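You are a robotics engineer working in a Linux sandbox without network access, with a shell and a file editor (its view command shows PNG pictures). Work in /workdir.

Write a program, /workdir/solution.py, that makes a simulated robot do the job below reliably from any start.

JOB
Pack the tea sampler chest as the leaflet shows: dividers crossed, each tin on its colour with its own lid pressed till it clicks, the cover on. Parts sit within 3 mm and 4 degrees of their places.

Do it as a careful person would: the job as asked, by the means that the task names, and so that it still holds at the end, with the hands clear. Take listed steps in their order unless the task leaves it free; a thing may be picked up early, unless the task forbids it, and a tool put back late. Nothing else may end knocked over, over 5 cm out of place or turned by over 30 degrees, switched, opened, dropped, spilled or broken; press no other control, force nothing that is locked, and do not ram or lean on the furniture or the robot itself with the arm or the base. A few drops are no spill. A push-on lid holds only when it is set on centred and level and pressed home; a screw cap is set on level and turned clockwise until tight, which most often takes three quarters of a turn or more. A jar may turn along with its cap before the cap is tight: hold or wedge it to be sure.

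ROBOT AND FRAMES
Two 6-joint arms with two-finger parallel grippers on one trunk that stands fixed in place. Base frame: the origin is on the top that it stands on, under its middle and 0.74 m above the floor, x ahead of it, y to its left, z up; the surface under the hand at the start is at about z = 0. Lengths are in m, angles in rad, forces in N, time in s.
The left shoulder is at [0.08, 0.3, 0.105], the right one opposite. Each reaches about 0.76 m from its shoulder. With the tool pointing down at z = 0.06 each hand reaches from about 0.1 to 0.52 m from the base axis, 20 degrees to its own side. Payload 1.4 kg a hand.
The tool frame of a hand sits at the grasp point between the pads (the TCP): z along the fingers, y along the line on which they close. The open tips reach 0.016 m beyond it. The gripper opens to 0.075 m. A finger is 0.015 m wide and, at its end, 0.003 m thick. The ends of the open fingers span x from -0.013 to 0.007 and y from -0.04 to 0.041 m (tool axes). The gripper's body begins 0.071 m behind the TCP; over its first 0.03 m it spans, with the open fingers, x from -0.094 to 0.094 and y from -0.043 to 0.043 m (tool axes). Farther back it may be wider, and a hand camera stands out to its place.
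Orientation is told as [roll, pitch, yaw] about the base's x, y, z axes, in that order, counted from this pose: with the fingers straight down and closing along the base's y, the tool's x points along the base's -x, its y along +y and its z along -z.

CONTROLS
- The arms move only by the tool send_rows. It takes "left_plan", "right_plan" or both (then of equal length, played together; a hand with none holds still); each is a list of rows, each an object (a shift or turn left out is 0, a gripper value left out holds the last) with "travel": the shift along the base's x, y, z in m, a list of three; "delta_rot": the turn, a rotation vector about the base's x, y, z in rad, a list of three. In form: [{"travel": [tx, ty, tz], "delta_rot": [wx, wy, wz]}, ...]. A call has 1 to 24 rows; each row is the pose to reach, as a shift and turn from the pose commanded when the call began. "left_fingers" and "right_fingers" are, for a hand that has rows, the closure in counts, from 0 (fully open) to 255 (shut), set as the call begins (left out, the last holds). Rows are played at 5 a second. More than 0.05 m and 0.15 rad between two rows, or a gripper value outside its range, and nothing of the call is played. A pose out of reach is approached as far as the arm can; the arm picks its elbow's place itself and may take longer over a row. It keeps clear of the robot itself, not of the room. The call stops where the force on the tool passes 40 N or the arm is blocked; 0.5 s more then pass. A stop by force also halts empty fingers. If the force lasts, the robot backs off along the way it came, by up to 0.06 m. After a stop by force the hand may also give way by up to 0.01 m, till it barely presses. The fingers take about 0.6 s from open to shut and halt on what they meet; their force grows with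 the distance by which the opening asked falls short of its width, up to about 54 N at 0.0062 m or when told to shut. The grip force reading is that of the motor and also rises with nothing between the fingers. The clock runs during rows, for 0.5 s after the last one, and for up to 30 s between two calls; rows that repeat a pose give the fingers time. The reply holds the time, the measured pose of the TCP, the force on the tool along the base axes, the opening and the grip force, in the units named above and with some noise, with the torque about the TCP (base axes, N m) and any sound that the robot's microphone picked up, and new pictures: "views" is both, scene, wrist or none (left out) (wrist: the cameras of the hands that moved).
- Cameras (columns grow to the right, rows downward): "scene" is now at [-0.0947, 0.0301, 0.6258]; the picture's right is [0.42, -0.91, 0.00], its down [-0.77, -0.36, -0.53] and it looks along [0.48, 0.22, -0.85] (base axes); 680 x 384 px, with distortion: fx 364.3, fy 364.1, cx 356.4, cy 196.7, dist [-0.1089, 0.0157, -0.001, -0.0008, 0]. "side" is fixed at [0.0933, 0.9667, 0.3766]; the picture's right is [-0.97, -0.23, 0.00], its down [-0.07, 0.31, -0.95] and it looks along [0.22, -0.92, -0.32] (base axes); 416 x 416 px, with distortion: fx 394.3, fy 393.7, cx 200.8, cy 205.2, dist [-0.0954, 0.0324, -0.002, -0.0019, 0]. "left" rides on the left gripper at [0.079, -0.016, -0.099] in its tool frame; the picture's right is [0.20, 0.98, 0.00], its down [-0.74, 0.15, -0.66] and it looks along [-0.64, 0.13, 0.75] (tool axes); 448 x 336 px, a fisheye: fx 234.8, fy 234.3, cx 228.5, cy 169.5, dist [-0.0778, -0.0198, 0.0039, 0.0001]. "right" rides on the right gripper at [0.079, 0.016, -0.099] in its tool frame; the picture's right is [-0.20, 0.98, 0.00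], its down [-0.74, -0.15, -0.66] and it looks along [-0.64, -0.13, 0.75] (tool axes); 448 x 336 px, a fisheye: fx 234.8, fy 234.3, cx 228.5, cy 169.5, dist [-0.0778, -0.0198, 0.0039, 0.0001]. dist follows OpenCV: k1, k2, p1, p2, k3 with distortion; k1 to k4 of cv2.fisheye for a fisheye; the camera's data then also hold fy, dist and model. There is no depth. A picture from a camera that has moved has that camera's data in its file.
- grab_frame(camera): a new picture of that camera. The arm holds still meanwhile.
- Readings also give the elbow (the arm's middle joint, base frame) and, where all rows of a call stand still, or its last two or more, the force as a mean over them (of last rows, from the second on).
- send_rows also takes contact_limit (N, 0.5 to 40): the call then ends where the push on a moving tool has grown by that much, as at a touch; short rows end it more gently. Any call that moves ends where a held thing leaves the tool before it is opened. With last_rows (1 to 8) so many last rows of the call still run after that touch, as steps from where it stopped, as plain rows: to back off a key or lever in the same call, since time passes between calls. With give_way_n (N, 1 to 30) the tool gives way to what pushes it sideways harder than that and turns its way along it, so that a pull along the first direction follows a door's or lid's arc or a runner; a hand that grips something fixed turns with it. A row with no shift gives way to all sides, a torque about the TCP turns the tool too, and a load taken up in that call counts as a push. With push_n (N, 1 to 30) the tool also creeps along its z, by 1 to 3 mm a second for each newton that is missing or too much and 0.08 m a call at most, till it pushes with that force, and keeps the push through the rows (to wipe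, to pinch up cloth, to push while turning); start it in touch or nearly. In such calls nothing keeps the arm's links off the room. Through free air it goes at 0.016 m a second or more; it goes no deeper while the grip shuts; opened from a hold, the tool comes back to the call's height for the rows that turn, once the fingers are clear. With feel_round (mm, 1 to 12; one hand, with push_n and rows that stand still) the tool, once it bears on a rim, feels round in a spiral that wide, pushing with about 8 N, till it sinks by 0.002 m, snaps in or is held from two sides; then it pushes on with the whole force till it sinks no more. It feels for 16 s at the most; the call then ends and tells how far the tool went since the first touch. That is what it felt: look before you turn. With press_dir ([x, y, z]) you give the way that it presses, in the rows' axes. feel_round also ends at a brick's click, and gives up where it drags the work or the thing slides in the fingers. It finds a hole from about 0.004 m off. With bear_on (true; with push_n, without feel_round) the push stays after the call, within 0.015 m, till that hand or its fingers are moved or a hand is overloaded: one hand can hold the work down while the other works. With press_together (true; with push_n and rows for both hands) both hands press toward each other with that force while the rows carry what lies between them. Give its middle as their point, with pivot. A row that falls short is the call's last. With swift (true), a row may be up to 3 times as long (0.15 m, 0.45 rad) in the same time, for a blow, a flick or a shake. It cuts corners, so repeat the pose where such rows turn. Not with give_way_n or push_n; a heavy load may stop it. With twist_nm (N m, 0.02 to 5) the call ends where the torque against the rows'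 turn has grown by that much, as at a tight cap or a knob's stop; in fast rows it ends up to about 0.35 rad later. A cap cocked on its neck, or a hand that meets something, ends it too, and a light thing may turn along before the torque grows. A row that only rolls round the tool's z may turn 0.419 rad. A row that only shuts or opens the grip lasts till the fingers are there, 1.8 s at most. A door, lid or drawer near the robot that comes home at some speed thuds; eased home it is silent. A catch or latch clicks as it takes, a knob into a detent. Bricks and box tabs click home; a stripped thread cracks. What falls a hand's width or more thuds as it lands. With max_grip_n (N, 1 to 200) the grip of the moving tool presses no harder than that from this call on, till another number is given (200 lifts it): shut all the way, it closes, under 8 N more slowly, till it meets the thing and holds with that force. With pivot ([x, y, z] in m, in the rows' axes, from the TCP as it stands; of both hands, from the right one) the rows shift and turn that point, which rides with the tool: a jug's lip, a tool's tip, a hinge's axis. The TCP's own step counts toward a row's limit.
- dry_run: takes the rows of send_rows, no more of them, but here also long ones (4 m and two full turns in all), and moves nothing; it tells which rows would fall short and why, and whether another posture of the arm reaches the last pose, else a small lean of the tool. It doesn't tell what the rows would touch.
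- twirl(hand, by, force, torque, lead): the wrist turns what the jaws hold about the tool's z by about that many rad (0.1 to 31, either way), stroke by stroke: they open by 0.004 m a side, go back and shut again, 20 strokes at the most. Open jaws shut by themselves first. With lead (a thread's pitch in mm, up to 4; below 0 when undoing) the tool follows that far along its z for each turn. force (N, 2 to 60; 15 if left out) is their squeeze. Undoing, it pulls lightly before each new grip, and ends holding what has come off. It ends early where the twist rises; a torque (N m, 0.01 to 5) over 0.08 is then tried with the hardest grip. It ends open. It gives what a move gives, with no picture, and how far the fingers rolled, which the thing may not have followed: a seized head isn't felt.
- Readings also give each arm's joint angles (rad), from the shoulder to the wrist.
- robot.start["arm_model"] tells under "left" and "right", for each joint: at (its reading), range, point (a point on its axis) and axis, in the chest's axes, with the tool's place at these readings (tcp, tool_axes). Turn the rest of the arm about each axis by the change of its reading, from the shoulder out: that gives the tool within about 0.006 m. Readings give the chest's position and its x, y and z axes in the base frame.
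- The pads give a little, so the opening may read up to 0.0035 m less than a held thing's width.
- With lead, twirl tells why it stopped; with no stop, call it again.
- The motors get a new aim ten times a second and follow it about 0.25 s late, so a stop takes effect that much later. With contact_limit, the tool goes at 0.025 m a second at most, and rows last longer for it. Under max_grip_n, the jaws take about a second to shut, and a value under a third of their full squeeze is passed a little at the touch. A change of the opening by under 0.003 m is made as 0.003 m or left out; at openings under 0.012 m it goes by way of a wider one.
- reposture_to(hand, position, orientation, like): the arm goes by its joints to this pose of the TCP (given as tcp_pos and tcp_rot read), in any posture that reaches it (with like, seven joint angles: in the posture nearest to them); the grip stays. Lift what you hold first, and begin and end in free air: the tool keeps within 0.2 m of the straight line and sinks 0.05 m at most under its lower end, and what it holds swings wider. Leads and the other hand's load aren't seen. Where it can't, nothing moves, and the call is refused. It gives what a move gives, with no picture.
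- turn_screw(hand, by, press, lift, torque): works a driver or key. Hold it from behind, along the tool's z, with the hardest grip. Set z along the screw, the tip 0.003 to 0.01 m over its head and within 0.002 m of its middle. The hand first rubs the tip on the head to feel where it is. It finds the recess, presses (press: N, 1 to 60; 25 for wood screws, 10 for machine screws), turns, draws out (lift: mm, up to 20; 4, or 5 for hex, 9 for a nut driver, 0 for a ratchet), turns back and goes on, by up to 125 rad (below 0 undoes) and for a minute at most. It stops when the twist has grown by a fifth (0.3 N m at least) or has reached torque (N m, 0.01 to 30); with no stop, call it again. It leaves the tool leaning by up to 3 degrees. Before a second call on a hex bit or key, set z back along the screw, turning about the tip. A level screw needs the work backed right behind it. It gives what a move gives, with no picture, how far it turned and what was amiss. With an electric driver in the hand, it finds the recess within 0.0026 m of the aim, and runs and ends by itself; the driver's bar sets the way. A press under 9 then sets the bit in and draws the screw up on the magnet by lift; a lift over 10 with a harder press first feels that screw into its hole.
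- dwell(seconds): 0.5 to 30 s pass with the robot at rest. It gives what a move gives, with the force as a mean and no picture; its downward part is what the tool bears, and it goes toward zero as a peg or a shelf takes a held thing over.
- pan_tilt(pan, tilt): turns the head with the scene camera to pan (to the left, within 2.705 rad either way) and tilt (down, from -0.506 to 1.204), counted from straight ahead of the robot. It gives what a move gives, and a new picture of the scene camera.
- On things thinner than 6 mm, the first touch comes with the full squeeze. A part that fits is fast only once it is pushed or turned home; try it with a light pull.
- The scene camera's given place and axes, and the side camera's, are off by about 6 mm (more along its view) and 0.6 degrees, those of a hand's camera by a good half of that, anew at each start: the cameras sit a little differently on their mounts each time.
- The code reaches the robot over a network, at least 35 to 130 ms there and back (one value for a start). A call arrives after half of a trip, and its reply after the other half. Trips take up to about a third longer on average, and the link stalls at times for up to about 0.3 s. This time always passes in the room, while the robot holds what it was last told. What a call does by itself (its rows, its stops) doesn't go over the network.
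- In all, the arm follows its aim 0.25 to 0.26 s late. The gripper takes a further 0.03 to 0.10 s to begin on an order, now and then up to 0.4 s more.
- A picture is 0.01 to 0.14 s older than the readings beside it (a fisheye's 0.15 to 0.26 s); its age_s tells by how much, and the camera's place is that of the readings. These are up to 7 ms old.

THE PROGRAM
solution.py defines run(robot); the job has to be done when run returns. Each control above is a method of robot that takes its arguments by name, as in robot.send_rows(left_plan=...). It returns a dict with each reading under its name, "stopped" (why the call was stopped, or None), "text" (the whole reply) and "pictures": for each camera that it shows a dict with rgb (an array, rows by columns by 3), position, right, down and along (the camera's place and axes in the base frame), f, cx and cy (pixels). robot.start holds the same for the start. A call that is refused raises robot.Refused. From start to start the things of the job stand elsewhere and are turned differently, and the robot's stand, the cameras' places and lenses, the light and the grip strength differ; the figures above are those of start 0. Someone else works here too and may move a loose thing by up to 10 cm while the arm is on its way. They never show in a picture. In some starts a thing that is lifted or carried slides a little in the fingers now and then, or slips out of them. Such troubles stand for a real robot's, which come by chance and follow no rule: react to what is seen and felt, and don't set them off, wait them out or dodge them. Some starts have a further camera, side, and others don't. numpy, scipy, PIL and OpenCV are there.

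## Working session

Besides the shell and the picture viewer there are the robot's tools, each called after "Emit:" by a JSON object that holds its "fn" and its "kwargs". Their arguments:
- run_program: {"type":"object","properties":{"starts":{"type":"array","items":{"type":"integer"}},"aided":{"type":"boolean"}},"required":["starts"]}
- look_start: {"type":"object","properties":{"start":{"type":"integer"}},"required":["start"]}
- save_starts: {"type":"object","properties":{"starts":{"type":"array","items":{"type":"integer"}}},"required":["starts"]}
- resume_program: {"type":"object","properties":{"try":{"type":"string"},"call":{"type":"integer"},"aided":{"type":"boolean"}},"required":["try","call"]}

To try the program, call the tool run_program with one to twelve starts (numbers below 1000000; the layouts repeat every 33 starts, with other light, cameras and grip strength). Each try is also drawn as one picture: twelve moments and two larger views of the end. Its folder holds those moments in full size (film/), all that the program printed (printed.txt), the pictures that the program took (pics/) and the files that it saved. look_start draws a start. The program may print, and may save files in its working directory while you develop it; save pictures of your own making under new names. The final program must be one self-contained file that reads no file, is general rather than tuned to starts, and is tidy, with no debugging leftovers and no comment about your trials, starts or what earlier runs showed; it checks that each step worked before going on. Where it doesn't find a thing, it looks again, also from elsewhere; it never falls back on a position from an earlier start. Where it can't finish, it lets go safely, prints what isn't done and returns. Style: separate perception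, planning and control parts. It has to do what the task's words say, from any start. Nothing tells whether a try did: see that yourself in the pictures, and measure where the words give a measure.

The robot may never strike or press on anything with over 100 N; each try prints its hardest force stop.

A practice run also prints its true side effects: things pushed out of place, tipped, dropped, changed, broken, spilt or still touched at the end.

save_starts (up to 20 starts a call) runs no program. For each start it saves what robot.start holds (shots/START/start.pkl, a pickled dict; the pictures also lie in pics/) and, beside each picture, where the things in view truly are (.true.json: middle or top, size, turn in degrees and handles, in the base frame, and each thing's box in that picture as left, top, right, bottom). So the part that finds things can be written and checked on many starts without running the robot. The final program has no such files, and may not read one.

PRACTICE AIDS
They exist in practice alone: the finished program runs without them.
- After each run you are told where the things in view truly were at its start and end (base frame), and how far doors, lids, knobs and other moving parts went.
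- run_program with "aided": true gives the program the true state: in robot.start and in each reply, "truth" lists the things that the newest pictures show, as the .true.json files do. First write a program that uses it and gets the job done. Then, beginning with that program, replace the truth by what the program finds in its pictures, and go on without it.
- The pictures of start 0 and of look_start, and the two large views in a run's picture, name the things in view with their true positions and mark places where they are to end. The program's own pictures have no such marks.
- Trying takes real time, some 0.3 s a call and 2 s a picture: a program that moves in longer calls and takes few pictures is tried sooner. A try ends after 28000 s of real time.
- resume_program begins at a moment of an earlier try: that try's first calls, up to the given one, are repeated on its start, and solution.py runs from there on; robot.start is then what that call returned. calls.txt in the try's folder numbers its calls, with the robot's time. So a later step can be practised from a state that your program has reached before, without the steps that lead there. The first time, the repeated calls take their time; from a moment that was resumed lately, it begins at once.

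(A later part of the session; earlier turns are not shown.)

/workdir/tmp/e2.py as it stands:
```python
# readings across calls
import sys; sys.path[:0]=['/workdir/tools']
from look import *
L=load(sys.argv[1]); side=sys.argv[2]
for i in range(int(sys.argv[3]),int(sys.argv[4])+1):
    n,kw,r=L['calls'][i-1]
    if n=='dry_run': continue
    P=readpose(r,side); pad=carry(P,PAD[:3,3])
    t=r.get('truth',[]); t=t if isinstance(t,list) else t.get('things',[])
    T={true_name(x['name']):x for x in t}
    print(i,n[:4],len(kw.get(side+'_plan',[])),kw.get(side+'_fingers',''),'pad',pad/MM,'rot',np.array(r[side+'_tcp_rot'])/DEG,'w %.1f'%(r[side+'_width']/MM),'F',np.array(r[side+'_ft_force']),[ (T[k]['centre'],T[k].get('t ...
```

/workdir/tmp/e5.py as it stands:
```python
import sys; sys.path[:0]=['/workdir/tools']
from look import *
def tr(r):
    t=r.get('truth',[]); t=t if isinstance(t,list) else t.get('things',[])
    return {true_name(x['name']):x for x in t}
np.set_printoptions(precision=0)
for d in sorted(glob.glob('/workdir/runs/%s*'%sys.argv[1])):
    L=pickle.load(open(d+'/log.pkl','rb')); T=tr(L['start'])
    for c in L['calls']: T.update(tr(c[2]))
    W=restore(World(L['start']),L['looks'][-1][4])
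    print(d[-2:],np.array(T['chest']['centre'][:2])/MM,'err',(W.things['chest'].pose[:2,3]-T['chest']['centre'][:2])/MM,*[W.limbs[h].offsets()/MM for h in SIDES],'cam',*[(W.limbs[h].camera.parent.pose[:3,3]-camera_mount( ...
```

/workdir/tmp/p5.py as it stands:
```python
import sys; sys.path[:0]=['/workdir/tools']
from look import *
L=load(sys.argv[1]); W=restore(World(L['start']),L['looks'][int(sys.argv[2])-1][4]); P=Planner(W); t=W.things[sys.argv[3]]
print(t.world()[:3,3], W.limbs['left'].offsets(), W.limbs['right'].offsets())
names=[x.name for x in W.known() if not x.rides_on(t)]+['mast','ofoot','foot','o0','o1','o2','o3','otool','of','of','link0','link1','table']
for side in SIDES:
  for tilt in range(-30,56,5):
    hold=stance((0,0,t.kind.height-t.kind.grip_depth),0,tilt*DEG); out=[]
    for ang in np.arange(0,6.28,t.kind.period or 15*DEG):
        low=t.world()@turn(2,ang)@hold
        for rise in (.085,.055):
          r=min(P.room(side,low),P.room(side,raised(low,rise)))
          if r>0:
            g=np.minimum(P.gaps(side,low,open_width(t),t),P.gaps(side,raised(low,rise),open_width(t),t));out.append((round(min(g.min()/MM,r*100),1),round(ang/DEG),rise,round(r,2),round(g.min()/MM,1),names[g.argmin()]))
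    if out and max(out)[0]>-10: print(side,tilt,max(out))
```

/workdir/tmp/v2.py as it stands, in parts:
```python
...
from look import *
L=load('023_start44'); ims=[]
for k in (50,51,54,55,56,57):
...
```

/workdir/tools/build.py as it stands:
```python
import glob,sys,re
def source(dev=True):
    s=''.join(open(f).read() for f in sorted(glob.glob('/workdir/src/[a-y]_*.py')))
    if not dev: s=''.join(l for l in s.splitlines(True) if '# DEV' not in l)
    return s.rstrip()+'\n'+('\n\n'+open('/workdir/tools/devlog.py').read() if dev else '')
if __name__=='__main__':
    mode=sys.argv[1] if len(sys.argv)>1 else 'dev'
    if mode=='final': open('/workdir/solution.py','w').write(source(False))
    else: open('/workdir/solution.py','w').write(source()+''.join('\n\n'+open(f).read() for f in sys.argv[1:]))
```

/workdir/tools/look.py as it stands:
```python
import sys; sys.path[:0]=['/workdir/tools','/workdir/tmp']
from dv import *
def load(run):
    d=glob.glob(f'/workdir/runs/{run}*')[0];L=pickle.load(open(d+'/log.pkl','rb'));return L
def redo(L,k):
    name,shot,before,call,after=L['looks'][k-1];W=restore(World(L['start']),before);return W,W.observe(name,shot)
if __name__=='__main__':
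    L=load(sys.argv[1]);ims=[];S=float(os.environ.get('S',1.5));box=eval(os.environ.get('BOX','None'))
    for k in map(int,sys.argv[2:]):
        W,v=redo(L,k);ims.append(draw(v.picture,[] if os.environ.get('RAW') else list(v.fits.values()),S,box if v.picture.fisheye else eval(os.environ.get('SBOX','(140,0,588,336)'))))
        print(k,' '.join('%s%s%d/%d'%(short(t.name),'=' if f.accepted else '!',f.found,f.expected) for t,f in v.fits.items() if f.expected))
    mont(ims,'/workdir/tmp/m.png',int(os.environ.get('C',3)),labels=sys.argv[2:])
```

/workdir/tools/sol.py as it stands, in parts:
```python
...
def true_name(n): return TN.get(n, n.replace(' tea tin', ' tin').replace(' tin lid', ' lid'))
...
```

View /workdir/tmp/m.png

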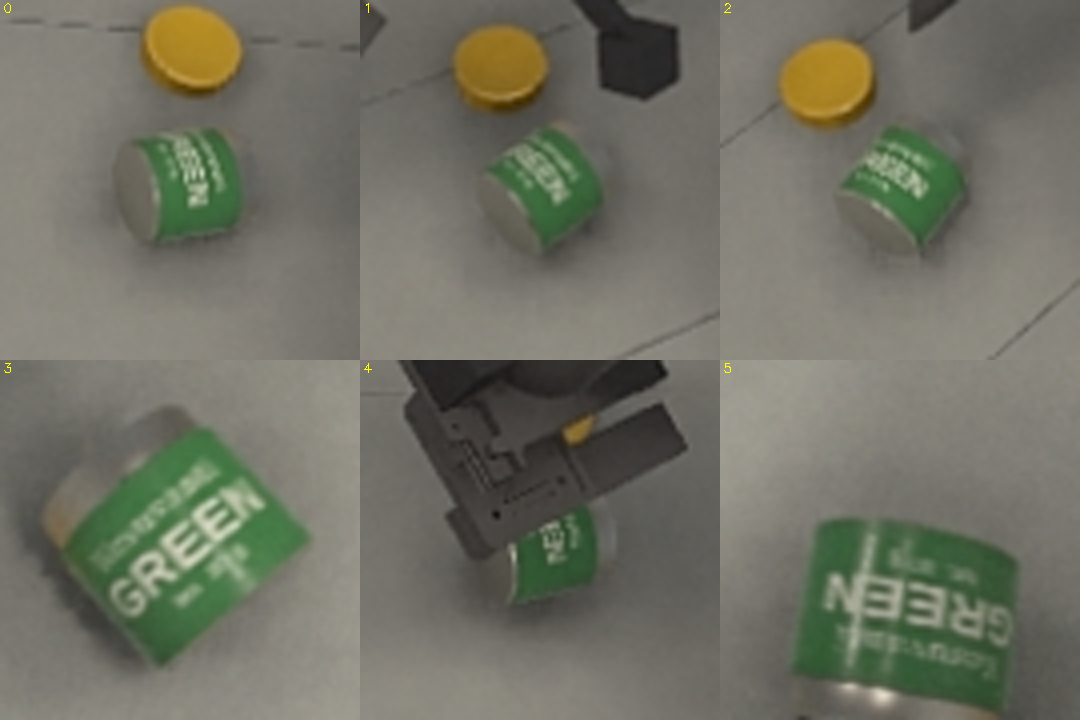

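```bash
cd /workdir/tools && cat > ../tmp/v1.py <<'E'
import sys; sys.path[:0]=['/workdir/tools']
from look import *
L=load('023_start44'); last=None
for i,c in enumerate(L['calls'][135:],136):
    r=c[2]; t=r.get('truth') or []; t=t if isinstance(t,list) else t.get('things'); x=[(x['centre'],x['yaw'],x.get('tilt')) for x in t if 'green tea' in x['name']]
    if x and x!=last: print(i,r.get('t'),x); last=x
for run,name in (('019_start3','red'),('019_start7','red'),('020_start12','red')):
    L=load(run)
    for i,c in enumerate(L['calls']):
        if 'left the tool' in c[2]['text']:
            r=c[2]; print(run,i+1,r['t'],r['text'][:100].replace('\n',' '),{k:len(v) for k,v in c[1].items() if 'plan' in k}, r.get('heard'))
E
python3 ../tmp/v1.py | head -40
```

```text
136 200.4 [([0.183, -0.258, 0.029], -138.0, 0)]
138 202.7 [([0.183, -0.259, 0.029], -138.0, 0)]
139 205.3 [([0.184, -0.259, 0.112], -138.0, 1)]
142 208.5 [([0.25, -0.22, 0.027], -165.0, 90)]
143 None [([0.25, -0.221, 0.027], -165.0, 90)]
019_start3 210 306.4 t: 306.4 left_tcp_pos: [0.1347, 0.5883, 0.2051] left_tcp_rot: [0.009, -0.504, 1.3] left_ft_force: [- {'right_plan': 10} None
019_start7 213 337.9 t: 337.9 left_tcp_pos: [0.1259, 0.082, 0.1064] left_tcp_rot: [0.023, -0.183, -1.328] left_ft_force:  {'left_plan': 10} None
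020_start12 195 308.3 t: 308.3 left_tcp_pos: [0.1351, 0.5919, 0.2116] left_tcp_rot: [-0.003, -0.529, 1.295] left_ft_force: {'right_plan': 10} None
```

```bash
cd /workdir && python3 tools/build.py && python3 -c "import solution"
```

```text
(no output)
```

Emit:
{"fn": "run_program", "kwargs": {"starts": [36,40,45,77,74,34,35,37,38,39,46,48], "aided": true}}

```text
start 36: the program ran to its end; ended at 495 s after 370 calls; force stops 0; side effects: none; picture: runs/025_start36/film.png
truly, at the start (base frame, m): sampler chest middle [0.333, -0.156, 0.021], turned -110.0 degrees; dark divider middle [0.138, 0.009, 0.025], turned -100.0 degrees; pale divider middle [0.189, -0.001, 0.025], turned -100.0 degrees; red tea tin middle [0.154, -0.15, 0.029], turned -18.0 degrees; yellow tea tin middle [0.166, -0.239, 0.029], turned 105.0 degrees; green tea tin middle [0.261, -0.351, 0.029], turned 143.0 degrees; blue tea tin middle [0.386, -0.438, 0.029], turned -3.0 degrees; chest cover middle [0.399, 0.091, 0.035], turned -89.0 degrees; red tin lid middle [0.454, -0.308, 0.008], turned 166.0 degrees; yellow tin lid middle [0.371, -0.532, 0.008], turned 92.0 degrees; green tin lid middle [0.066, -0.51, 0.008], turned 155.0 degrees; blue tin lid middle [0.28, -0.446, 0.008], turned 75.0 degrees; leaflet middle [0.62, -0.15, 0.133], turned -91.0 degrees; divider block middle [0.163, 0.004, 0.01], turned -100.0 degrees
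truly, at the end (base frame, m): sampler chest middle [0.333, -0.156, 0.021], turned -110.0 degrees; dark divider middle [0.333, -0.156, 0.025], turned -110.0 degrees; pale divider middle [0.333, -0.156, 0.025], turned 160.0 degrees; red tea tin middle [0.374, -0.136, 0.037], turned 7.0 degrees; yellow tea tin middle [0.35, -0.197, 0.037], turned 175.0 degrees; green tea tin middle [0.315, -0.115, 0.037], turned 153.0 degrees; blue tea tin middle [0.294, -0.176, 0.037], turned 37.0 degrees; chest cover middle [0.332, -0.156, 0.065], turned -110.0 degrees; red tin lid middle [0.374, -0.136, 0.063], turned -169.0 degrees; yellow tin lid middle [0.35, -0.197, 0.063], turned 146.0 degrees; green tin lid middle [0.315, -0.115, 0.063], turned -91.0 degrees; blue tin lid middle [0.294, -0.176, 0.063], turned 129.0 degrees; divider block middle [0.162, 0.004, 0.01], turned -101.0 degrees; leaflet middle [0.62, -0.15, 0.133], turned -91.0 degrees
tins off r 0.9 y 0.8 g 0.4 b 1.1
calls 369 looks 131 cpu 47 t 494.4

start 40: the program ran to its end; ended at 969 s after 498 calls; force stops 0; side effects: none; picture: runs/025_start40/film.png
truly, at the start (base frame, m): sampler chest middle [0.328, 0.217, 0.021], turned -6.0 degrees; dark divider middle [0.159, 0.408, 0.025], turned -104.0 degrees; pale divider middle [0.209, 0.395, 0.025], turned -104.0 degrees; red tea tin middle [0.538, -0.073, 0.029], turned -53.0 degrees; yellow tea tin middle [0.136, 0.217, 0.029], turned 36.0 degrees; green tea tin middle [0.384, -0.165, 0.029], turned 143.0 degrees; blue tea tin middle [0.273, -0.235, 0.029], turned 41.0 degrees; chest cover middle [0.339, 0.422, 0.035], turned -79.0 degrees; red tin lid middle [0.123, 0.084, 0.008], turned -123.0 degrees; yellow tin lid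 middle [0.126, -0.038, 0.008], turned 150.0 degrees; green tin lid middle [0.254, -0.091, 0.008], turned -89.0 degrees; blue tin lid middle [0.41, 0.006, 0.008], turned 63.0 degrees; leaflet middle [0.562, 0.283, 0.133], turned -87.0 degrees; divider block middle [0.184, 0.401, 0.01], turned -104.0 degrees
truly, at the end (base frame, m): sampler chest middle [0.328, 0.217, 0.021], turned -6.0 degrees; dark divider middle [0.328, 0.217, 0.025], turned 174.0 degrees; pale divider middle [0.328, 0.217, 0.025], turned 84.0 degrees; red tea tin middle [0.298, 0.25, 0.037], turned -3.0 degrees; yellow tea tin middle [0.364, 0.244, 0.037], turned 44.0 degrees; green tea tin middle [0.383, -0.176, 0.027], turned -169.0 degrees; blue tea tin middle [0.273, -0.235, 0.029], turned 41.0 degrees; chest cover middle [0.339, 0.422, 0.035], turned -79.0 degrees; red tin lid middle [0.123, 0.084, 0.008], turned -123.0 degrees; yellow tin lid middle [0.126, -0.038, 0.008], turned 150.0 degrees; green tin lid middle [0.254, -0.091, 0.008], turned -89.0 degrees; blue tin lid middle [0.41, 0.006, 0.008], turned 63.0 degrees; divider block middle [0.18, 0.401, 0.01], turned -104.0 degrees
The green tin: stopped in row 7 (right hand): the held thing left the tool; the commanded pose is now the measured one.
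The green tin: it is not to be found.
The green tin: it is not to be found.
The green tin: it is not to be found.
The green tin: it is not to be found.
The green tin: it is not to be found.
The green tin: it is not to be found.
The green tin: it is not to be found.
The green tin: it is not to be found.
The green tin: it is not to be found.
Not done: the green tin.
Not done: the blue tin.
Not done: the red lid.
Not done: the yellow lid.
Not done: the green lid.
Not done: the blue lid.
Not done: the cover.
tins off r 242.4 y 369.0 g 283.4 b 184.7
calls 497 looks 154 cpu 74 t 968.8

start 45: the program ran to its end; ended at 555 s after 384 calls; force stops 0; side effects: none; picture: runs/025_start45/film.png
truly, at the start (base frame, m): sampler chest middle [0.198, 0.055, 0.021], turned 120.0 degrees; dark divider middle [0.218, 0.256, 0.025], turned -107.0 degrees; pale divider middle [0.268, 0.241, 0.025], turned -107.0 degrees; red tea tin middle [0.459, -0.036, 0.029], turned 70.0 degrees; yellow tea tin middle [0.386, 0.137, 0.029], turned -90.0 degrees; green tea tin middle [0.462, -0.158, 0.029], turned -21.0 degrees; blue tea tin middle [0.358, -0.049, 0.029], turned 34.0 degrees; chest cover middle [0.417, 0.279, 0.035], turned -85.0 degrees; red tin lid middle [0.249, -0.339, 0.008], turned 175.0 degrees; yellow tin lid middle [0.442, -0.334, 0.008], turned -68.0 degrees; green tin lid middle [0.238, -0.219, 0.008], turned 39.0 degrees; blue tin lid middle [0.226, -0.106, 0.008], turned 52.0 degrees; divider block middle [0.243, 0.249, 0.01], turned -107.0 degrees; leaflet middle [0.628, 0.154, 0.133], turned -93.0 degrees
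truly, at the end (base frame, m): sampler chest middle [0.198, 0.055, 0.021], turned 120.0 degrees; dark divider middle [0.198, 0.055, 0.025], turned 120.0 degrees; pale divider middle [0.198, 0.055, 0.025], turned 30.0 degrees; red tea tin middle [0.187, 0.011, 0.037], turned 85.0 degrees; yellow tea tin middle [0.155, 0.067, 0.037], turned -136.0 degrees; green tea tin middle [0.24, 0.041, 0.037], turned 8.0 degrees; blue tea tin middle [0.208, 0.098, 0.037], turned 63.0 degrees; chest cover middle [0.198, 0.054, 0.065], turned -60.0 degrees; red tin lid middle [0.187, 0.011, 0.063], turned -66.0 degrees; yellow tin lid middle [0.155, 0.067, 0.063], turned 6.0 degrees; green tin lid middle [0.24, 0.041, 0.063], turned 114.0 degrees; blue tin lid middle [0.208, 0.098, 0.063], turned 82.0 degrees; divider block middle [0.239, 0.25, 0.01], turned -106.0 degrees
tins off r 0.8 y 1.0 g 1.4 b 0.8
calls 383 looks 128 cpu 49 t 555.1

start 77: the program ran to its end; ended at 600 s after 438 calls; force stops 0; side effects: none; picture: runs/025_start77/film.png
truly, at the start (base frame, m): sampler chest middle [0.349, 0.141, 0.021], turned -69.0 degrees; dark divider middle [0.23, 0.351, 0.025], turned -98.0 degrees; pale divider middle [0.281, 0.343, 0.025], turned -98.0 degrees; red tea tin middle [0.29, -0.121, 0.029], turned -139.0 degrees; yellow tea tin middle [0.147, 0.19, 0.029], turned -150.0 degrees; green tea tin middle [0.183, -0.258, 0.029], turned -138.0 degrees; blue tea tin middle [0.158, -0.009, 0.029], turned 155.0 degrees; chest cover middle [0.388, 0.392, 0.035], turned -90.0 degrees; red tin lid middle [0.481, -0.154, 0.008], turned -14.0 degrees; yellow tin lid middle [0.348, -0.24, 0.008], turned 75.0 degrees; green tin lid middle [0.371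, -0.028, 0.008], turned 50.0 degrees; blue tin lid middle [0.154, 0.083, 0.008], turned -166.0 degrees; divider block middle [0.255, 0.347, 0.01], turned -98.0 degrees; leaflet middle [0.616, 0.157, 0.133], turned -83.0 degrees
truly, at the end (base frame, m): sampler chest middle [0.349, 0.141, 0.021], turned -69.0 degrees; dark divider middle [0.349, 0.142, 0.025], turned 112.0 degrees; pale divider middle [0.348, 0.141, 0.025], turned -158.0 degrees; red tea tin middle [0.365, 0.182, 0.037], turned -73.0 degrees; yellow tea tin middle [0.39, 0.122, 0.037], turned 172.0 degrees; green tea tin middle [0.308, 0.16, 0.037], turned 3.0 degrees; blue tea tin middle [0.332, 0.1, 0.037], turned -140.0 degrees; chest cover middle [0.349, 0.141, 0.065], turned -68.0 degrees; red tin lid middle [0.365, 0.182, 0.063], turned 37.0 degrees; yellow tin lid middle [0.39, 0.122, 0.063], turned 126.0 degrees; green tin lid middle [0.308, 0.16, 0.063], turned 72.0 degrees; blue tin lid middle [0.332, 0.1, 0.063], turned -129.0 degrees; divider block middle [0.251, 0.347, 0.01], turned -97.0 degrees
tins off r 1.1 y 0.8 g 0.8 b 0.6
calls 437 looks 145 cpu 57 t 599.9

start 74: the program ran to its end; ended at 218 s after 125 calls; force stops 0; side effects: none; picture: runs/025_start74/film.png
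truly, at the start (base frame, m): sampler chest middle [0.317, 0.211, 0.021], turned -89.0 degrees; dark divider middle [0.229, 0.446, 0.025], turned -91.0 degrees; pale divider middle [0.281, 0.445, 0.025], turned -91.0 degrees; red tea tin middle [0.048, -0.102, 0.029], turned -59.0 degrees; yellow tea tin middle [0.236, 0.031, 0.029], turned -7.0 degrees; green tea tin middle [0.154, 0.315, 0.029], turned 64.0 degrees; blue tea tin middle [0.34, -0.273, 0.029], turned -21.0 degrees; chest cover middle [0.401, 0.44, 0.035], turned 100.0 degrees; red tin lid middle [0.445, -0.153, 0.008], turned 119.0 degrees; yellow tin lid middle [0.259, -0.086, 0.008], turned -106.0 degrees; green tin lid middle [0.346, 0.012, 0.008], turned 175.0 degrees; blue tin lid middle [0.458, 0.258, 0.008], turned 102.0 degrees; divider block middle [0.255, 0.445, 0.01], turned -91.0 degrees; leaflet middle [0.627, 0.248, 0.133], turned -89.0 degrees
truly, at the end (base frame, m): sampler chest middle [0.318, 0.211, 0.021], turned -89.0 degrees; dark divider middle [0.318, 0.211, 0.025], turned 91.0 degrees; pale divider middle [0.317, 0.211, 0.025], turned -179.0 degrees; red tea tin middle [0.347, 0.244, 0.037], turned 32.0 degrees; yellow tea tin middle [0.348, 0.179, 0.037], turned -21.0 degrees; green tea tin middle [0.154, 0.315, 0.029], turned 64.0 degrees; blue tea tin middle [0.34, -0.273, 0.029], turned -21.0 degrees; chest cover middle [0.401, 0.44, 0.035], turned 100.0 degrees; red tin lid middle [0.445, -0.153, 0.008], turned 119.0 degrees; yellow tin lid middle [0.259, -0.086, 0.008], turned -106.0 degrees; green tin lid middle [0.346, 0.012, 0.008], turned 175.0 degrees; blue tin lid middle [0.458, 0.258, 0.008], turned 102.0 degrees; divider block middle [0.252, 0.445,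 0.01], turned -90.0 degrees
The green tin: no arm can move it.
The green tin: no arm can move it.
The green tin: no arm can move it.
The green tin: no arm can move it.
The green tin: no arm can move it.
The green tin: no arm can move it.
The green tin: no arm can move it.
The green tin: no arm can move it.
The green tin: no arm can move it.
The green tin: no arm can move it.
Not done: the green tin.
Not done: the blue tin.
Not done: the red lid.
Not done: the yellow lid.
Not done: the green lid.
Not done: the blue lid.
Not done: the cover.
tins off r 408.9 y 279.8 g 238.7 b 188.2
calls 124 looks 45 cpu 49 t 217.4

start 34: the program ran to its end; ended at 612 s after 430 calls; force stops 0; side effects: none; picture: runs/025_start34/film.png
truly, at the start (base frame, m): sampler chest middle [0.398, 0.083, 0.021], turned -92.0 degrees; dark divider middle [0.198, 0.288, 0.025], turned -70.0 degrees; pale divider middle [0.247, 0.306, 0.025], turned -70.0 degrees; red tea tin middle [0.222, 0.169, 0.029], turned -162.0 degrees; yellow tea tin middle [0.267, -0.217, 0.029], turned 11.0 degrees; green tea tin middle [0.172, -0.029, 0.029], turned -14.0 degrees; blue tea tin middle [0.098, -0.171, 0.029], turned 172.0 degrees; chest cover middle [0.383, 0.311, 0.035], turned -101.0 degrees; red tin lid middle [0.37, -0.112, 0.008], turned -28.0 degrees; yellow tin lid middle [0.357, -0.346, 0.008], turned -55.0 degrees; green tin lid middle [0.402, -0.252, 0.008], turned -137.0 degrees; blue tin lid middle [0.523, -0.133, 0.008], turned -132.0 degrees; divider block middle [0.223, 0.297, 0.01], turned -70.0 degrees; leaflet middle [0.63, 0.161, 0.133], turned -85.0 degrees
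truly, at the end (base frame, m): sampler chest middle [0.398, 0.083, 0.021], turned -92.0 degrees; dark divider middle [0.397, 0.084, 0.025], turned -92.0 degrees; pale divider middle [0.398, 0.083, 0.025], turned -2.0 degrees; red tea tin middle [0.428, 0.115, 0.037], turned -134.0 degrees; yellow tea tin middle [0.426, 0.049, 0.037], turned 54.0 degrees; green tea tin middle [0.367, 0.117, 0.037], turned 44.0 degrees; blue tea tin middle [0.366, 0.051, 0.037], turned -175.0 degrees; chest cover middle [0.397, 0.084, 0.065], turned -92.0 degrees; red tin lid middle [0.428, 0.115, 0.063], turned -14.0 degrees; yellow tin lid middle [0.426, 0.049, 0.063], turned 3.0 degrees; green tin lid middle [0.367, 0.117, 0.063], turned -108.0 degrees; blue tin lid middle [0.366, 0.051, 0.063], turned -104.0 degrees; divider block middle [0.219, 0.296, 0.01], turned -70.0 degrees
The blue tin: the left arm cannot get down to it.
The blue tin: the left arm cannot get down to it.
tins off r 1.9 y 1.6 g 1.4 b 0.4
calls 429 looks 137 cpu 57 t 612.0

start 35: the program ran to its end; ended at 549 s after 410 calls; force stops 0; side effects: none; picture: runs/025_start35/film.png
truly, at the start (base frame, m): sampler chest middle [0.317, 0.031, 0.021], turned -89.0 degrees; dark divider middle [0.196, 0.234, 0.025], turned -113.0 degrees; pale divider middle [0.244, 0.214, 0.025], turned -113.0 degrees; red tea tin middle [0.428, -0.176, 0.029], turned -4.0 degrees; yellow tea tin middle [0.25, -0.129, 0.029], turned 175.0 degrees; green tea tin middle [0.151, 0.034, 0.029], turned 106.0 degrees; blue tea tin middle [0.44, 0.009, 0.029], turned -172.0 degrees; chest cover middle [0.388, 0.257, 0.035], turned -81.0 degrees; red tin lid middle [0.451, 0.114, 0.008], turned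 31.0 degrees; yellow tin lid middle [0.352, -0.101, 0.008], turned -94.0 degrees; green tin lid middle [0.107, -0.162, 0.008], turned -44.0 degrees; blue tin lid middle [0.45, -0.075, 0.008], turned -107.0 degrees; divider block middle [0.22, 0.224, 0.01], turned -113.0 degrees; leaflet middle [0.622, 0.097, 0.133], turned -96.0 degrees
truly, at the end (base frame, m): sampler chest middle [0.317, 0.031, 0.021], turned -89.0 degrees; dark divider middle [0.317, 0.031, 0.025], turned -90.0 degrees; pale divider middle [0.317, 0.032, 0.025], turned 1.0 degrees; red tea tin middle [0.347, 0.063, 0.037], turned 41.0 degrees; yellow tea tin middle [0.348, -0.002, 0.037], turned -155.0 degrees; green tea tin middle [0.286, 0.063, 0.037], turned 167.0 degrees; blue tea tin middle [0.286, -0.001, 0.037], turned -172.0 degrees; chest cover middle [0.317, 0.032, 0.065], turned -90.0 degrees; red tin lid middle [0.347, 0.063, 0.063], turned 16.0 degrees; yellow tin lid middle [0.348, -0.002, 0.063], turned -108.0 degrees; green tin lid middle [0.286, 0.063, 0.063], turned -43.0 degrees; blue tin lid middle [0.286, -0.001, 0.063], turned -92.0 degrees; divider block middle [0.218, 0.225, 0.01], turned -112.0 degrees
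The dark divider: the fingers did not close on it.
tins off r 1.3 y 0.9 g 0.4 b 1.5
calls 409 looks 134 cpu 57 t 548.6

start 37: the program ran to its end; ended at 612 s after 426 calls; force stops 0; side effects: none; picture: runs/025_start37/film.png
truly, at the start (base frame, m): sampler chest middle [0.285, 0.113, 0.021], turned -86.0 degrees; dark divider middle [0.171, 0.279, 0.025], turned -88.0 degrees; pale divider middle [0.223, 0.281, 0.025], turned -88.0 degrees; red tea tin middle [0.352, -0.053, 0.029], turned -29.0 degrees; yellow tea tin middle [0.402, -0.141, 0.029], turned -156.0 degrees; green tea tin middle [0.151, -0.042, 0.029], turned -91.0 degrees; blue tea tin middle [0.011, -0.131, 0.029], turned 159.0 degrees; chest cover middle [0.335, 0.344, 0.035], turned -90.0 degrees; red tin lid middle [0.078, 0.118, 0.008], turned 124.0 degrees; yellow tin lid middle [0.213, -0.119, 0.008], turned 83.0 degrees; green tin lid middle [0.428, -0.24, 0.008], turned 109.0 degrees; blue tin lid middle [0.333, -0.31, 0.008], turned 176.0 degrees; divider block middle [0.197, 0.28, 0.01], turned -88.0 degrees; leaflet middle [0.572, 0.061, 0.133], turned -93.0 degrees
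truly, at the end (base frame, m): sampler chest middle [0.285, 0.113, 0.021], turned -86.0 degrees; dark divider middle [0.285, 0.114, 0.025], turned -86.0 degrees; pale divider middle [0.285, 0.114, 0.025], turned 4.0 degrees; red tea tin middle [0.313, 0.149, 0.037], turned 5.0 degrees; yellow tea tin middle [0.317, 0.083, 0.037], turned -119.0 degrees; green tea tin middle [0.252, 0.143, 0.037], turned -26.0 degrees; blue tea tin middle [0.257, 0.079, 0.037], turned 134.0 degrees; chest cover middle [0.286, 0.113, 0.065], turned -86.0 degrees; red tin lid middle [0.313, 0.149, 0.063], turned 143.0 degrees; yellow tin lid middle [0.317, 0.083, 0.063], turned 117.0 degrees; green tin lid middle [0.252, 0.143, 0.063], turned 144.0 degrees; blue tin lid middle [0.257, 0.079, 0.063], turned -135.0 degrees; divider block middle [0.191, 0.28, 0.01], turned -89.0 degrees
The dark divider: the fingers did not close on it.
tins off r 1.2 y 1.1 g 0.5 b 0.9
calls 425 looks 137 cpu 54 t 611.6

start 38: the program ran to its end; ended at 545 s after 406 calls; force stops 0; side effects: none; picture: runs/025_start38/film.png
truly, at the start (base frame, m): sampler chest middle [0.308, 0.068, 0.021], turned -78.0 degrees; dark divider middle [0.21, 0.237, 0.025], turned -60.0 degrees; pale divider middle [0.255, 0.263, 0.025], turned -60.0 degrees; red tea tin middle [0.301, -0.081, 0.029], turned 43.0 degrees; yellow tea tin middle [0.472, 0.085, 0.029], turned 47.0 degrees; green tea tin middle [0.324, -0.199, 0.029], turned 112.0 degrees; blue tea tin middle [0.095, -0.125, 0.029], turned 88.0 degrees; chest cover middle [0.405, 0.308, 0.035], turned 102.0 degrees; red tin lid middle [0.406, -0.156, 0.008], turned -82.0 degrees; yellow tin lid middle [0.168, 0.073, 0.008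], turned 157.0 degrees; green tin lid middle [0.234, -0.178, 0.008], turned 99.0 degrees; blue tin lid middle [0.191, -0.349, 0.008], turned 164.0 degrees; divider block middle [0.232, 0.25, 0.01], turned -60.0 degrees; leaflet middle [0.629, 0.044, 0.133], turned -88.0 degrees
truly, at the end (base frame, m): sampler chest middle [0.308, 0.068, 0.021], turned -78.0 degrees; dark divider middle [0.308, 0.068, 0.025], turned -79.0 degrees; pale divider middle [0.308, 0.068, 0.025], turned 12.0 degrees; red tea tin middle [0.331, 0.107, 0.037], turned 41.0 degrees; yellow tea tin middle [0.345, 0.042, 0.037], turned 14.0 degrees; green tea tin middle [0.272, 0.094, 0.037], turned 139.0 degrees; blue tea tin middle [0.285, 0.029, 0.037], turned 85.0 degrees; chest cover middle [0.308, 0.068, 0.065], turned 101.0 degrees; red tin lid middle [0.331, 0.107, 0.063], turned -56.0 degrees; yellow tin lid middle [0.345, 0.042, 0.063], turned 139.0 degrees; green tin lid middle [0.272, 0.094, 0.063], turned 95.0 degrees; blue tin lid middle [0.285, 0.029, 0.063], turned -154.0 degrees; divider block middle [0.229, 0.249, 0.01], turned -59.0 degrees
tins off r 0.6 y 0.4 g 1.0 b 0.6
calls 405 looks 133 cpu 53 t 544.7

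start 39: the program ran to its end; ended at 534 s after 389 calls; force stops 0; side effects: none; picture: runs/025_start39/film.png
truly, at the start (base frame, m): sampler chest middle [0.208, 0.174, 0.021], turned -92.0 degrees; dark divider middle [0.199, 0.363, 0.025], turned -115.0 degrees; pale divider middle [0.246, 0.341, 0.025], turned -115.0 degrees; red tea tin middle [0.276, -0.008, 0.029], turned -101.0 degrees; yellow tea tin middle [0.29, -0.19, 0.029], turned 180.0 degrees; green tea tin middle [0.372, -0.034, 0.029], turned 86.0 degrees; blue tea tin middle [0.176, -0.16, 0.029], turned 107.0 degrees; chest cover middle [0.387, 0.386, 0.035], turned -86.0 degrees; red tin lid middle [0.386, 0.156, 0.008], turned 73.0 degrees; yellow tin lid middle [0.136, 0.024, 0.008], turned -4.0 degrees; green tin lid middle [0.412, -0.166, 0.008], turned -30.0 degrees; blue tin lid middle [0.384, 0.048, 0.008], turned 115.0 degrees; divider block middle [0.222, 0.352, 0.01], turned -115.0 degrees; leaflet middle [0.587, 0.18, 0.133], turned -91.0 degrees
truly, at the end (base frame, m): sampler chest middle [0.208, 0.174, 0.021], turned -92.0 degrees; dark divider middle [0.208, 0.174, 0.025], turned 88.0 degrees; pale divider middle [0.207, 0.174, 0.025], turned 178.0 degrees; red tea tin middle [0.24, 0.205, 0.037], turned -59.0 degrees; yellow tea tin middle [0.237, 0.139, 0.037], turned -138.0 degrees; green tea tin middle [0.178, 0.208, 0.037], turned 128.0 degrees; blue tea tin middle [0.175, 0.142, 0.037], turned 120.0 degrees; chest cover middle [0.207, 0.175, 0.065], turned -92.0 degrees; red tin lid middle [0.24, 0.205, 0.063], turned 55.0 degrees; yellow tin lid middle [0.237, 0.139, 0.063], turned 23.0 degrees; green tin lid middle [0.178, 0.208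, 0.063], turned -2.0 degrees; blue tin lid middle [0.175, 0.142, 0.063], turned 113.0 degrees; divider block middle [0.22, 0.353, 0.01], turned -115.0 degrees
tins off r 0.7 y 1.3 g 0.5 b 1.2
calls 388 looks 128 cpu 52 t 534.2

start 46: the program ran to its end; ended at 873 s after 462 calls; force stops 0; side effects: none; picture: runs/025_start46/film.png
truly, at the start (base frame, m): sampler chest middle [0.339, 0.162, 0.021], turned -86.0 degrees; dark divider middle [0.22, 0.35, 0.025], turned -96.0 degrees; pale divider middle [0.271, 0.344, 0.025], turned -96.0 degrees; red tea tin middle [0.066, -0.11, 0.029], turned -148.0 degrees; yellow tea tin middle [0.286, -0.033, 0.029], turned -24.0 degrees; green tea tin middle [0.186, 0.172, 0.029], turned -121.0 degrees; blue tea tin middle [0.457, -0.12, 0.029], turned -12.0 degrees; chest cover middle [0.401, 0.362, 0.035], turned -100.0 degrees; red tin lid middle [0.177, 0.075, 0.008], turned 163.0 degrees; yellow tin lid middle [0.275, -0.155, 0.008], turned 170.0 degrees; green tin lid middle [0.259, -0.252, 0.008], turned -65.0 degrees; blue tin lid middle [0.451, -0.012, 0.008], turned -89.0 degrees; divider block middle [0.246, 0.347, 0.01], turned -96.0 degrees; leaflet middle [0.612, 0.227, 0.133], turned -90.0 degrees
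truly, at the end (base frame, m): sampler chest middle [0.339, 0.162, 0.021], turned -86.0 degrees; dark divider middle [0.339, 0.163, 0.025], turned 94.0 degrees; pale divider middle [0.339, 0.162, 0.025], turned -175.0 degrees; red tea tin middle [0.368, 0.197, 0.037], turned -54.0 degrees; yellow tea tin middle [0.373, 0.132, 0.037], turned -20.0 degrees; green tea tin middle [0.306, 0.193, 0.037], turned -117.0 degrees; blue tea tin middle [0.485, -0.171, 0.027], turned 13.0 degrees; chest cover middle [0.401, 0.362, 0.035], turned -100.0 degrees; red tin lid middle [0.177, 0.075, 0.008], turned 163.0 degrees; yellow tin lid middle [0.275, -0.155, 0.008], turned 170.0 degrees; green tin lid middle [0.259, -0.252, 0.008], turned -65.0 degrees; blue tin lid middle [0.451, -0.012, 0.008], turned -89.0 degrees; divider block middle [0.241, 0.348, 0.01], turned -95.0 degrees
The blue tin: stopped in row 8 (right hand): the held thing left the tool; the commanded pose is now the measured one.
The blue tin: it is not to be found.
The blue tin: it is not to be found.
The blue tin: it is not to be found.
The blue tin: it is not to be found.
The blue tin: it is not to be found.
The blue tin: it is not to be found.
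The blue tin: it is not to be found.
The blue tin: it is not to be found.
The blue tin: it is not to be found.
Not done: the blue tin.
Not done: the red lid.
Not done: the yellow lid.
Not done: the green lid.
Not done: the blue lid.
Not done: the cover.
tins off r 226.0 y 302.4 g 447.0 b 197.7
calls 461 looks 158 cpu 75 t 872.5

start 48: the program ran to its end; ended at 673 s after 476 calls; force stops 0; side effects: none; picture: runs/025_start48/film.png
truly, at the start (base frame, m): sampler chest middle [0.32, 0.115, 0.021], turned 89.0 degrees; dark divider middle [0.141, 0.236, 0.025], turned -85.0 degrees; pale divider middle [0.193, 0.241, 0.025], turned -85.0 degrees; red tea tin middle [0.326, -0.051, 0.029], turned -166.0 degrees; yellow tea tin middle [0.225, -0.028, 0.029], turned -80.0 degrees; green tea tin middle [0.53, -0.168, 0.029], turned -136.0 degrees; blue tea tin middle [0.15, 0.118, 0.029], turned 170.0 degrees; chest cover middle [0.398, 0.324, 0.035], turned -94.0 degrees; red tin lid middle [0.463, 0.016, 0.008], turned -179.0 degrees; yellow tin lid middle [0.367, -0.27, 0.008], turned 39.0 degrees; green tin lid middle [0.238, -0.183, 0.008], turned 90.0 degrees; blue tin lid middle [0.27, -0.27, 0.008], turned -12.0 degrees; divider block middle [0.167, 0.239, 0.01], turned -85.0 degrees; leaflet middle [0.633, 0.112, 0.133], turned -97.0 degrees
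truly, at the end (base frame, m): sampler chest middle [0.316, 0.107, 0.021], turned 89.0 degrees; dark divider middle [0.316, 0.107, 0.025], turned -91.0 degrees; pale divider middle [0.315, 0.107, 0.025], turned -1.0 degrees; red tea tin middle [0.285, 0.076, 0.037], turned -138.0 degrees; yellow tea tin middle [0.286, 0.14, 0.037], turned -97.0 degrees; green tea tin middle [0.346, 0.074, 0.037], turned -120.0 degrees; blue tea tin middle [0.347, 0.139, 0.037], turned -86.0 degrees; chest cover middle [0.315, 0.108, 0.065], turned -91.0 degrees; red tin lid middle [0.285, 0.076, 0.063], turned -166.0 degrees; yellow tin lid middle [0.286, 0.14, 0.063], turned 82.0 degrees; green tin lid middle [0.346, 0.074, 0.063], turned 88.0 degrees; blue tin lid middle [0.347, 0.139, 0.063], turned 47.0 degrees; divider block middle [0.167, 0.238, 0.01], turned -85.0 degrees
tins off r 1.2 y 0.3 g 0.3 b 0.4
calls 475 looks 148 cpu 55 t 672.4
```

```bash
cd /workdir && python3 tmp/e5.py 025; python3 tmp/p5.py 025_start74 45 "green tin"; for s in 35 37; do grep -B7 SETBACK runs/025_start$s/notes.txt | cut -c1-170; done;  grep -B3 -A1 SETBACK runs/025_start34/notes.txt | cut -c1-230
```

```text
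34 [398.  83.] err [1. 2.] [-3.  1.  5. 26. 17.  7.] [  5.   3.   9. -45. -29. -24.] cam [-2.  1.  3.] [-1.  6. -1.] [ 3. -5.  4.]
35 [317.  31.] err [1. 1.] [ 15.   1.  15.  28. -32. 106.] [  4.   4.   9. -33. -22. -10.] cam [-0.  3.  0.] [ 3.  4. -5.] [-2. -1.  9.]
36 [ 333. -156.] err [-2. -3.] [0. 0. 0. 0. 0. 0.] [ -7.  -2.  -4. -60.  -2. -17.] cam [0. 0. 0.] [-1. -0.  1.] [-2. -5. -8.]
37 [285. 113.] err [-1. -1.] [-12.  -2.  -7.  43.  46. -92.] [ 11.   8.   5.   1. -57.  30.] cam [-1.  1.  0.] [-2.  6. -0.] [ 2. -6. -4.]
38 [308.  68.] err [1. 4.] [ -7.   8.   1. -61.  48.  -4.] [ 10.  12.  -0.  96. -41.  -1.] cam [-3. -2.  3.] [ 4. -1.  4.] [-0.  1. -9.]
39 [208. 174.] err [-0. -1.] [-13.   9.   1.  47.  44.  30.] [ -3.  10.  -1.  49.  -7. -35.] cam [ 4.  0. -2.] [2. 2. 0.] [ 3. -4. -3.]
40 [328. 217.] err [-1.  1.] [  1.   3.  -2.   9. -22.  14.] [ 12.   6.  14. -31. -26.  15.] cam [ 8.  2. -3.] [ 1. -1. -3.] [ -0.  -0. -11.]
45 [198.  55.] err [-1.  3.] [-3. -2. 15.  0. 15. 17.] [ -1.  12.  -2.  54.  -5. -14.] cam [ 2.  0. -0.] [ 3.  2. -3.] [ 6. -5. -1.]
46 [339. 162.] err [0. 1.] [ -8.   2.  12. -25.  30. -63.] [ 31.  19.  -6. -54. -44. -50.] cam [-1. -2.  4.] [-2. -2. -2.] [-1. -1. 10.]
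48 [316. 107.] err [-1.  1.] [  7.   1.   3. -13. -22.  89.] [ -5.   3.   6. -20.  14.  53.] cam [ 4. -5. -4.] [-5.  2.  4.] [ 3. -2. 17.]
74 [318. 211.] err [4. 1.] [  5.   6.  -4.  79. -14. -49.] [0. 0. 0. 0. 0. 0.] cam [-1. -1.  5.] [0. 0. 0.] [ 4. -2. -1.]
77 [349. 141.] err [2. 3.] [ 1.  6. -4.  9.  0. 40.] [ -1.   8.  -2. -30.  -7. -30.] cam [ 6. -1. -6.] [-4. -1.  4.] [-4. -6. -6.]
[0.16 0.32 0.  ] [ 0.01  0.01 -0.    0.08 -0.01 -0.05] [0. 0. 0. 0. 0. 0.]
left -30 (np.float64(-3.7), 45, 0.055, np.float64(0.06), np.float64(-3.7), 'foot')
left -25 (np.float64(-3.8), 45, 0.055, np.float64(0.08), np.float64(-3.8), 'foot')
left -20 (np.float64(-3.9), 45, 0.055, np.float64(0.1), np.float64(-3.9), 'foot')
left -15 (np.float64(-3.9), 45, 0.055, np.float64(0.12), np.float64(-3.9), 'foot')
left -10 (np.float64(-3.9), 45, 0.085, np.float64(0.02), np.float64(-3.9), 'foot')
left -5 (np.float64(-3.9), 45, 0.085, np.float64(0.04), np.float64(-3.9), 'foot')
left 0 (np.float64(-6.2), 45, 0.085, np.float64(0.06), np.float64(-6.2), 'link0')
left 5 (np.float64(-8.3), 30, 0.085, np.float64(0.09), np.float64(-8.3), 'link1')
left 10 (np.float64(-7.7), 30, 0.085, np.float64(0.11), np.float64(-7.7), 'link0')
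[9/3]       look scene lea=85/86 che=184/200 dd=24/41 blo=44/58 gt=94/108 gl=82/89
[9/4]       look right che=112/122 cov=458/606 dd=70/75 blo=112/138 pd=50/51 rl=67/67
[12/5]       look right che=124/133 dd=72/81 cov=294/407 blo=85/105 pd=29/34 rl=45/49
[14/6]       look right che=81/87 dd=61/68 blo=65/84 cov=225/353 pd=19/27 rl=42/46
[14/6]     home 0 [0.8 1.6 0.1]
[15/6]     home 1 [0.6 0.7 2.1]
[15/6]   grip miss [0.6 0.6 2.1 0.1 0.1 0.1]
[17/6] SETBACK The dark divider the fingers did not close on it
[12/5]       look right che=78/81 dd!26/59 cov=364/495 blo=110/140 pd=26/35
[14/6]       look right che=52/60 dd=22/34 cov=290/364 blo=53/67 pd=18/33
[14/6]     home 0 [-1.6  0.7 -0.8]
[15/6]     home 1 [0.2 3.3 8.2]
[16/6]     home 2 [-0.3  0.9  7.2]
[17/6]     home 3 [-0.2  0.8  3.2]
[17/6]   grip miss [-0.2  0.7  3.1  0.3  0.1 -0.2]
[19/6] SETBACK The dark divider the fingers did not close on it
[154/57]       look scene lea=85/85 bt=42/52 bl=77/81
[154/58]       look left bt=109/119 rl=26/26 gl=91/95 yl=93/94
[155/58]       dry left hand would fall short: row 4 (row 4: the arm would meet the robot's body; short by 0.014 m and 0.0 rad; no clear posture reaches the last pose fr
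[155/58] SETBACK The blue tin the left arm cannot get down to it
[155/58] blue tin left 30 6.7 seat
[158/59]       look scene lea=97/98 che=110/113 cov=24/26 bt=42/43 yt=60/75 rt=52/60 gl=35/35 bl=90/94
[158/60]       look left che=148/174 bt=110/112 yt=62/72 rl=88/95 gl=52/65 yl=94/94 bl=92/96
[159/60]       dry left hand would fall short: row 4 (row 4: the arm would meet the robot's body; short by 0.02 m and 0.017 rad; no clear posture reaches the last pose f
[159/60] SETBACK The blue tin the left arm cannot get down to it
[159/60] blue tin right 20 6.7 seat
```

```bash
cd /workdir && cat > tmp/e10.py <<'E'
import sys; sys.path[:0]=['/workdir/tools']
from look import *
L=load(sys.argv[1]); last=None
for i,c in enumerate(L['calls'],1):
    r=c[2]; t=r.get('truth') or []; t=t if isinstance(t,list) else t.get('things'); x=[(x['centre'],x['yaw'],x.get('tilt')) for x in t if sys.argv[2]==true_name(x['name'])]
    if x and x!=last: print(i,r.get('t'),x); last=x
E
python3 tmp/e10.py 025_start48 chest; python3 tmp/e2.py 025_start35 left 12 24 "dark divider" | cut -c1-150;  python3 tmp/e2.py 025_start37 left 12 24 "dark divider"| cut -c1-150
```

```text
1 None [([0.32, 0.115, 0.021], 89.0, 0)]
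60 94.1 [([0.316, 0.107, 0.021], 89.0, 0)]
12 send 0  pad [138.18 594.46 193.67] rot [  0.8  -28.59  73.97] w 75.2 F [0.1 1.  0.5] [([0.196, 0.234, 0.025], 0)]
13 send 0  pad [138.08 594.46 193.57] rot [  0.8  -28.59  73.97] w 75.2 F [0.1 0.2 0.6] [([0.196, 0.234, 0.025], 0)]
14 send 0  pad [138.08 594.36 193.57] rot [  0.8  -28.59  73.97] w 75.2 F [-0.1  0.8  0.1] [([0.196, 0.234, 0.025], 0)]
15 send 0  pad [137.98 594.36 193.57] rot [  0.8  -28.59  73.97] w 75.2 F [0.3 0.7 0.7] [([0.196, 0.234, 0.025], 0)]
16 send 0  pad [137.98 594.36 193.47] rot [  0.8  -28.59  73.97] w 75.2 F [-0.7  1.1  1.2] [([0.196, 0.234, 0.025], 0)]
17 send 0  pad [137.88 594.36 193.47] rot [  0.8  -28.59  73.97] w 75.2 F [0.4 0.6 1.8] [([0.196, 0.234, 0.025], 0)]
18 send 0  pad [137.88 594.26 193.47] rot [  0.8  -28.59  73.97] w 75.2 F [0.5 0.8 0.1] [([0.196, 0.234, 0.025], 0)]
20 send 0  pad [137.76 594.27 193.37] rot [  0.8  -28.59  74.14] w 75.2 F [-0.2  0.7  0.4] [([0.196, 0.234, 0.025], 0)]
21 send 0  pad [137.66 594.17 193.27] rot [  0.8  -28.59  74.14] w 75.2 F [-0.2  0.3  0. ] [([0.196, 0.234, 0.025], 0)]
23 send 24 170 pad [245.89 321.16 126.43] rot [  0.23 -14.38 -68.87] w 25.2 F [0.2 0.8 0.4] [([0.196, 0.234, 0.025], 0)]
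24 send 10 170 pad [207.72 261.96 105.74] rot [   0.11  -10.03 -112.59] w 25.2 F [0.5 1.2 0.4] [([0.196, 0.234, 0.025], 0)]
12 send 0  pad [137.48 595.15 194.56] rot [  0.52 -28.53  74.71] w 75.1 F [0.2 0.8 0.2] [([0.171, 0.279, 0.025], 0)]
13 send 0  pad [137.08 595.05 194.56] rot [  0.52 -28.53  74.71] w 75.1 F [-0.7  1.1  0.9] [([0.171, 0.279, 0.025], 0)]
14 send 0  pad [137.08 595.05 194.56] rot [  0.52 -28.53  74.71] w 75.1 F [ 0.8 -0.1  1. ] [([0.171, 0.279, 0.025], 0)]
15 send 0  pad [137.08 595.05 194.56] rot [  0.52 -28.53  74.71] w 75.1 F [-0.5  0.7  0.4] [([0.171, 0.279, 0.025], 0)]
16 send 0  pad [137.08 594.95 194.46] rot [  0.52 -28.53  74.71] w 75.1 F [0.5 1.1 0.2] [([0.171, 0.279, 0.025], 0)]
17 send 0  pad [136.98 594.95 194.46] rot [  0.52 -28.53  74.71] w 75.1 F [1.2 1.1 0.4] [([0.171, 0.279, 0.025], 0)]
18 send 0  pad [136.98 594.95 194.46] rot [  0.52 -28.53  74.71] w 75.1 F [ 0.2 -0.1 -0.7] [([0.17, 0.279, 0.025], 1)]
19 send 0  pad [136.98 594.95 194.46] rot [  0.52 -28.53  74.71] w 75.1 F [0.6 0.5 0.1] [([0.17, 0.279, 0.025], 0)]
20 send 0  pad [136.88 594.95 194.46] rot [  0.52 -28.53  74.71] w 75.1 F [0.5 1.  0.6] [([0.17, 0.279, 0.025], 0)]
22 send 0  pad [136.88 594.85 194.36] rot [  0.52 -28.53  74.71] w 75.1 F [ 0.7 -0.2  0. ] [([0.17, 0.279, 0.025], 0)]
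23 send 0  pad [136.78 594.85 194.36] rot [  0.52 -28.53  74.71] w 75.1 F [ 0.5  0.5 -0.6] [([0.17, 0.279, 0.025], 0)]
```

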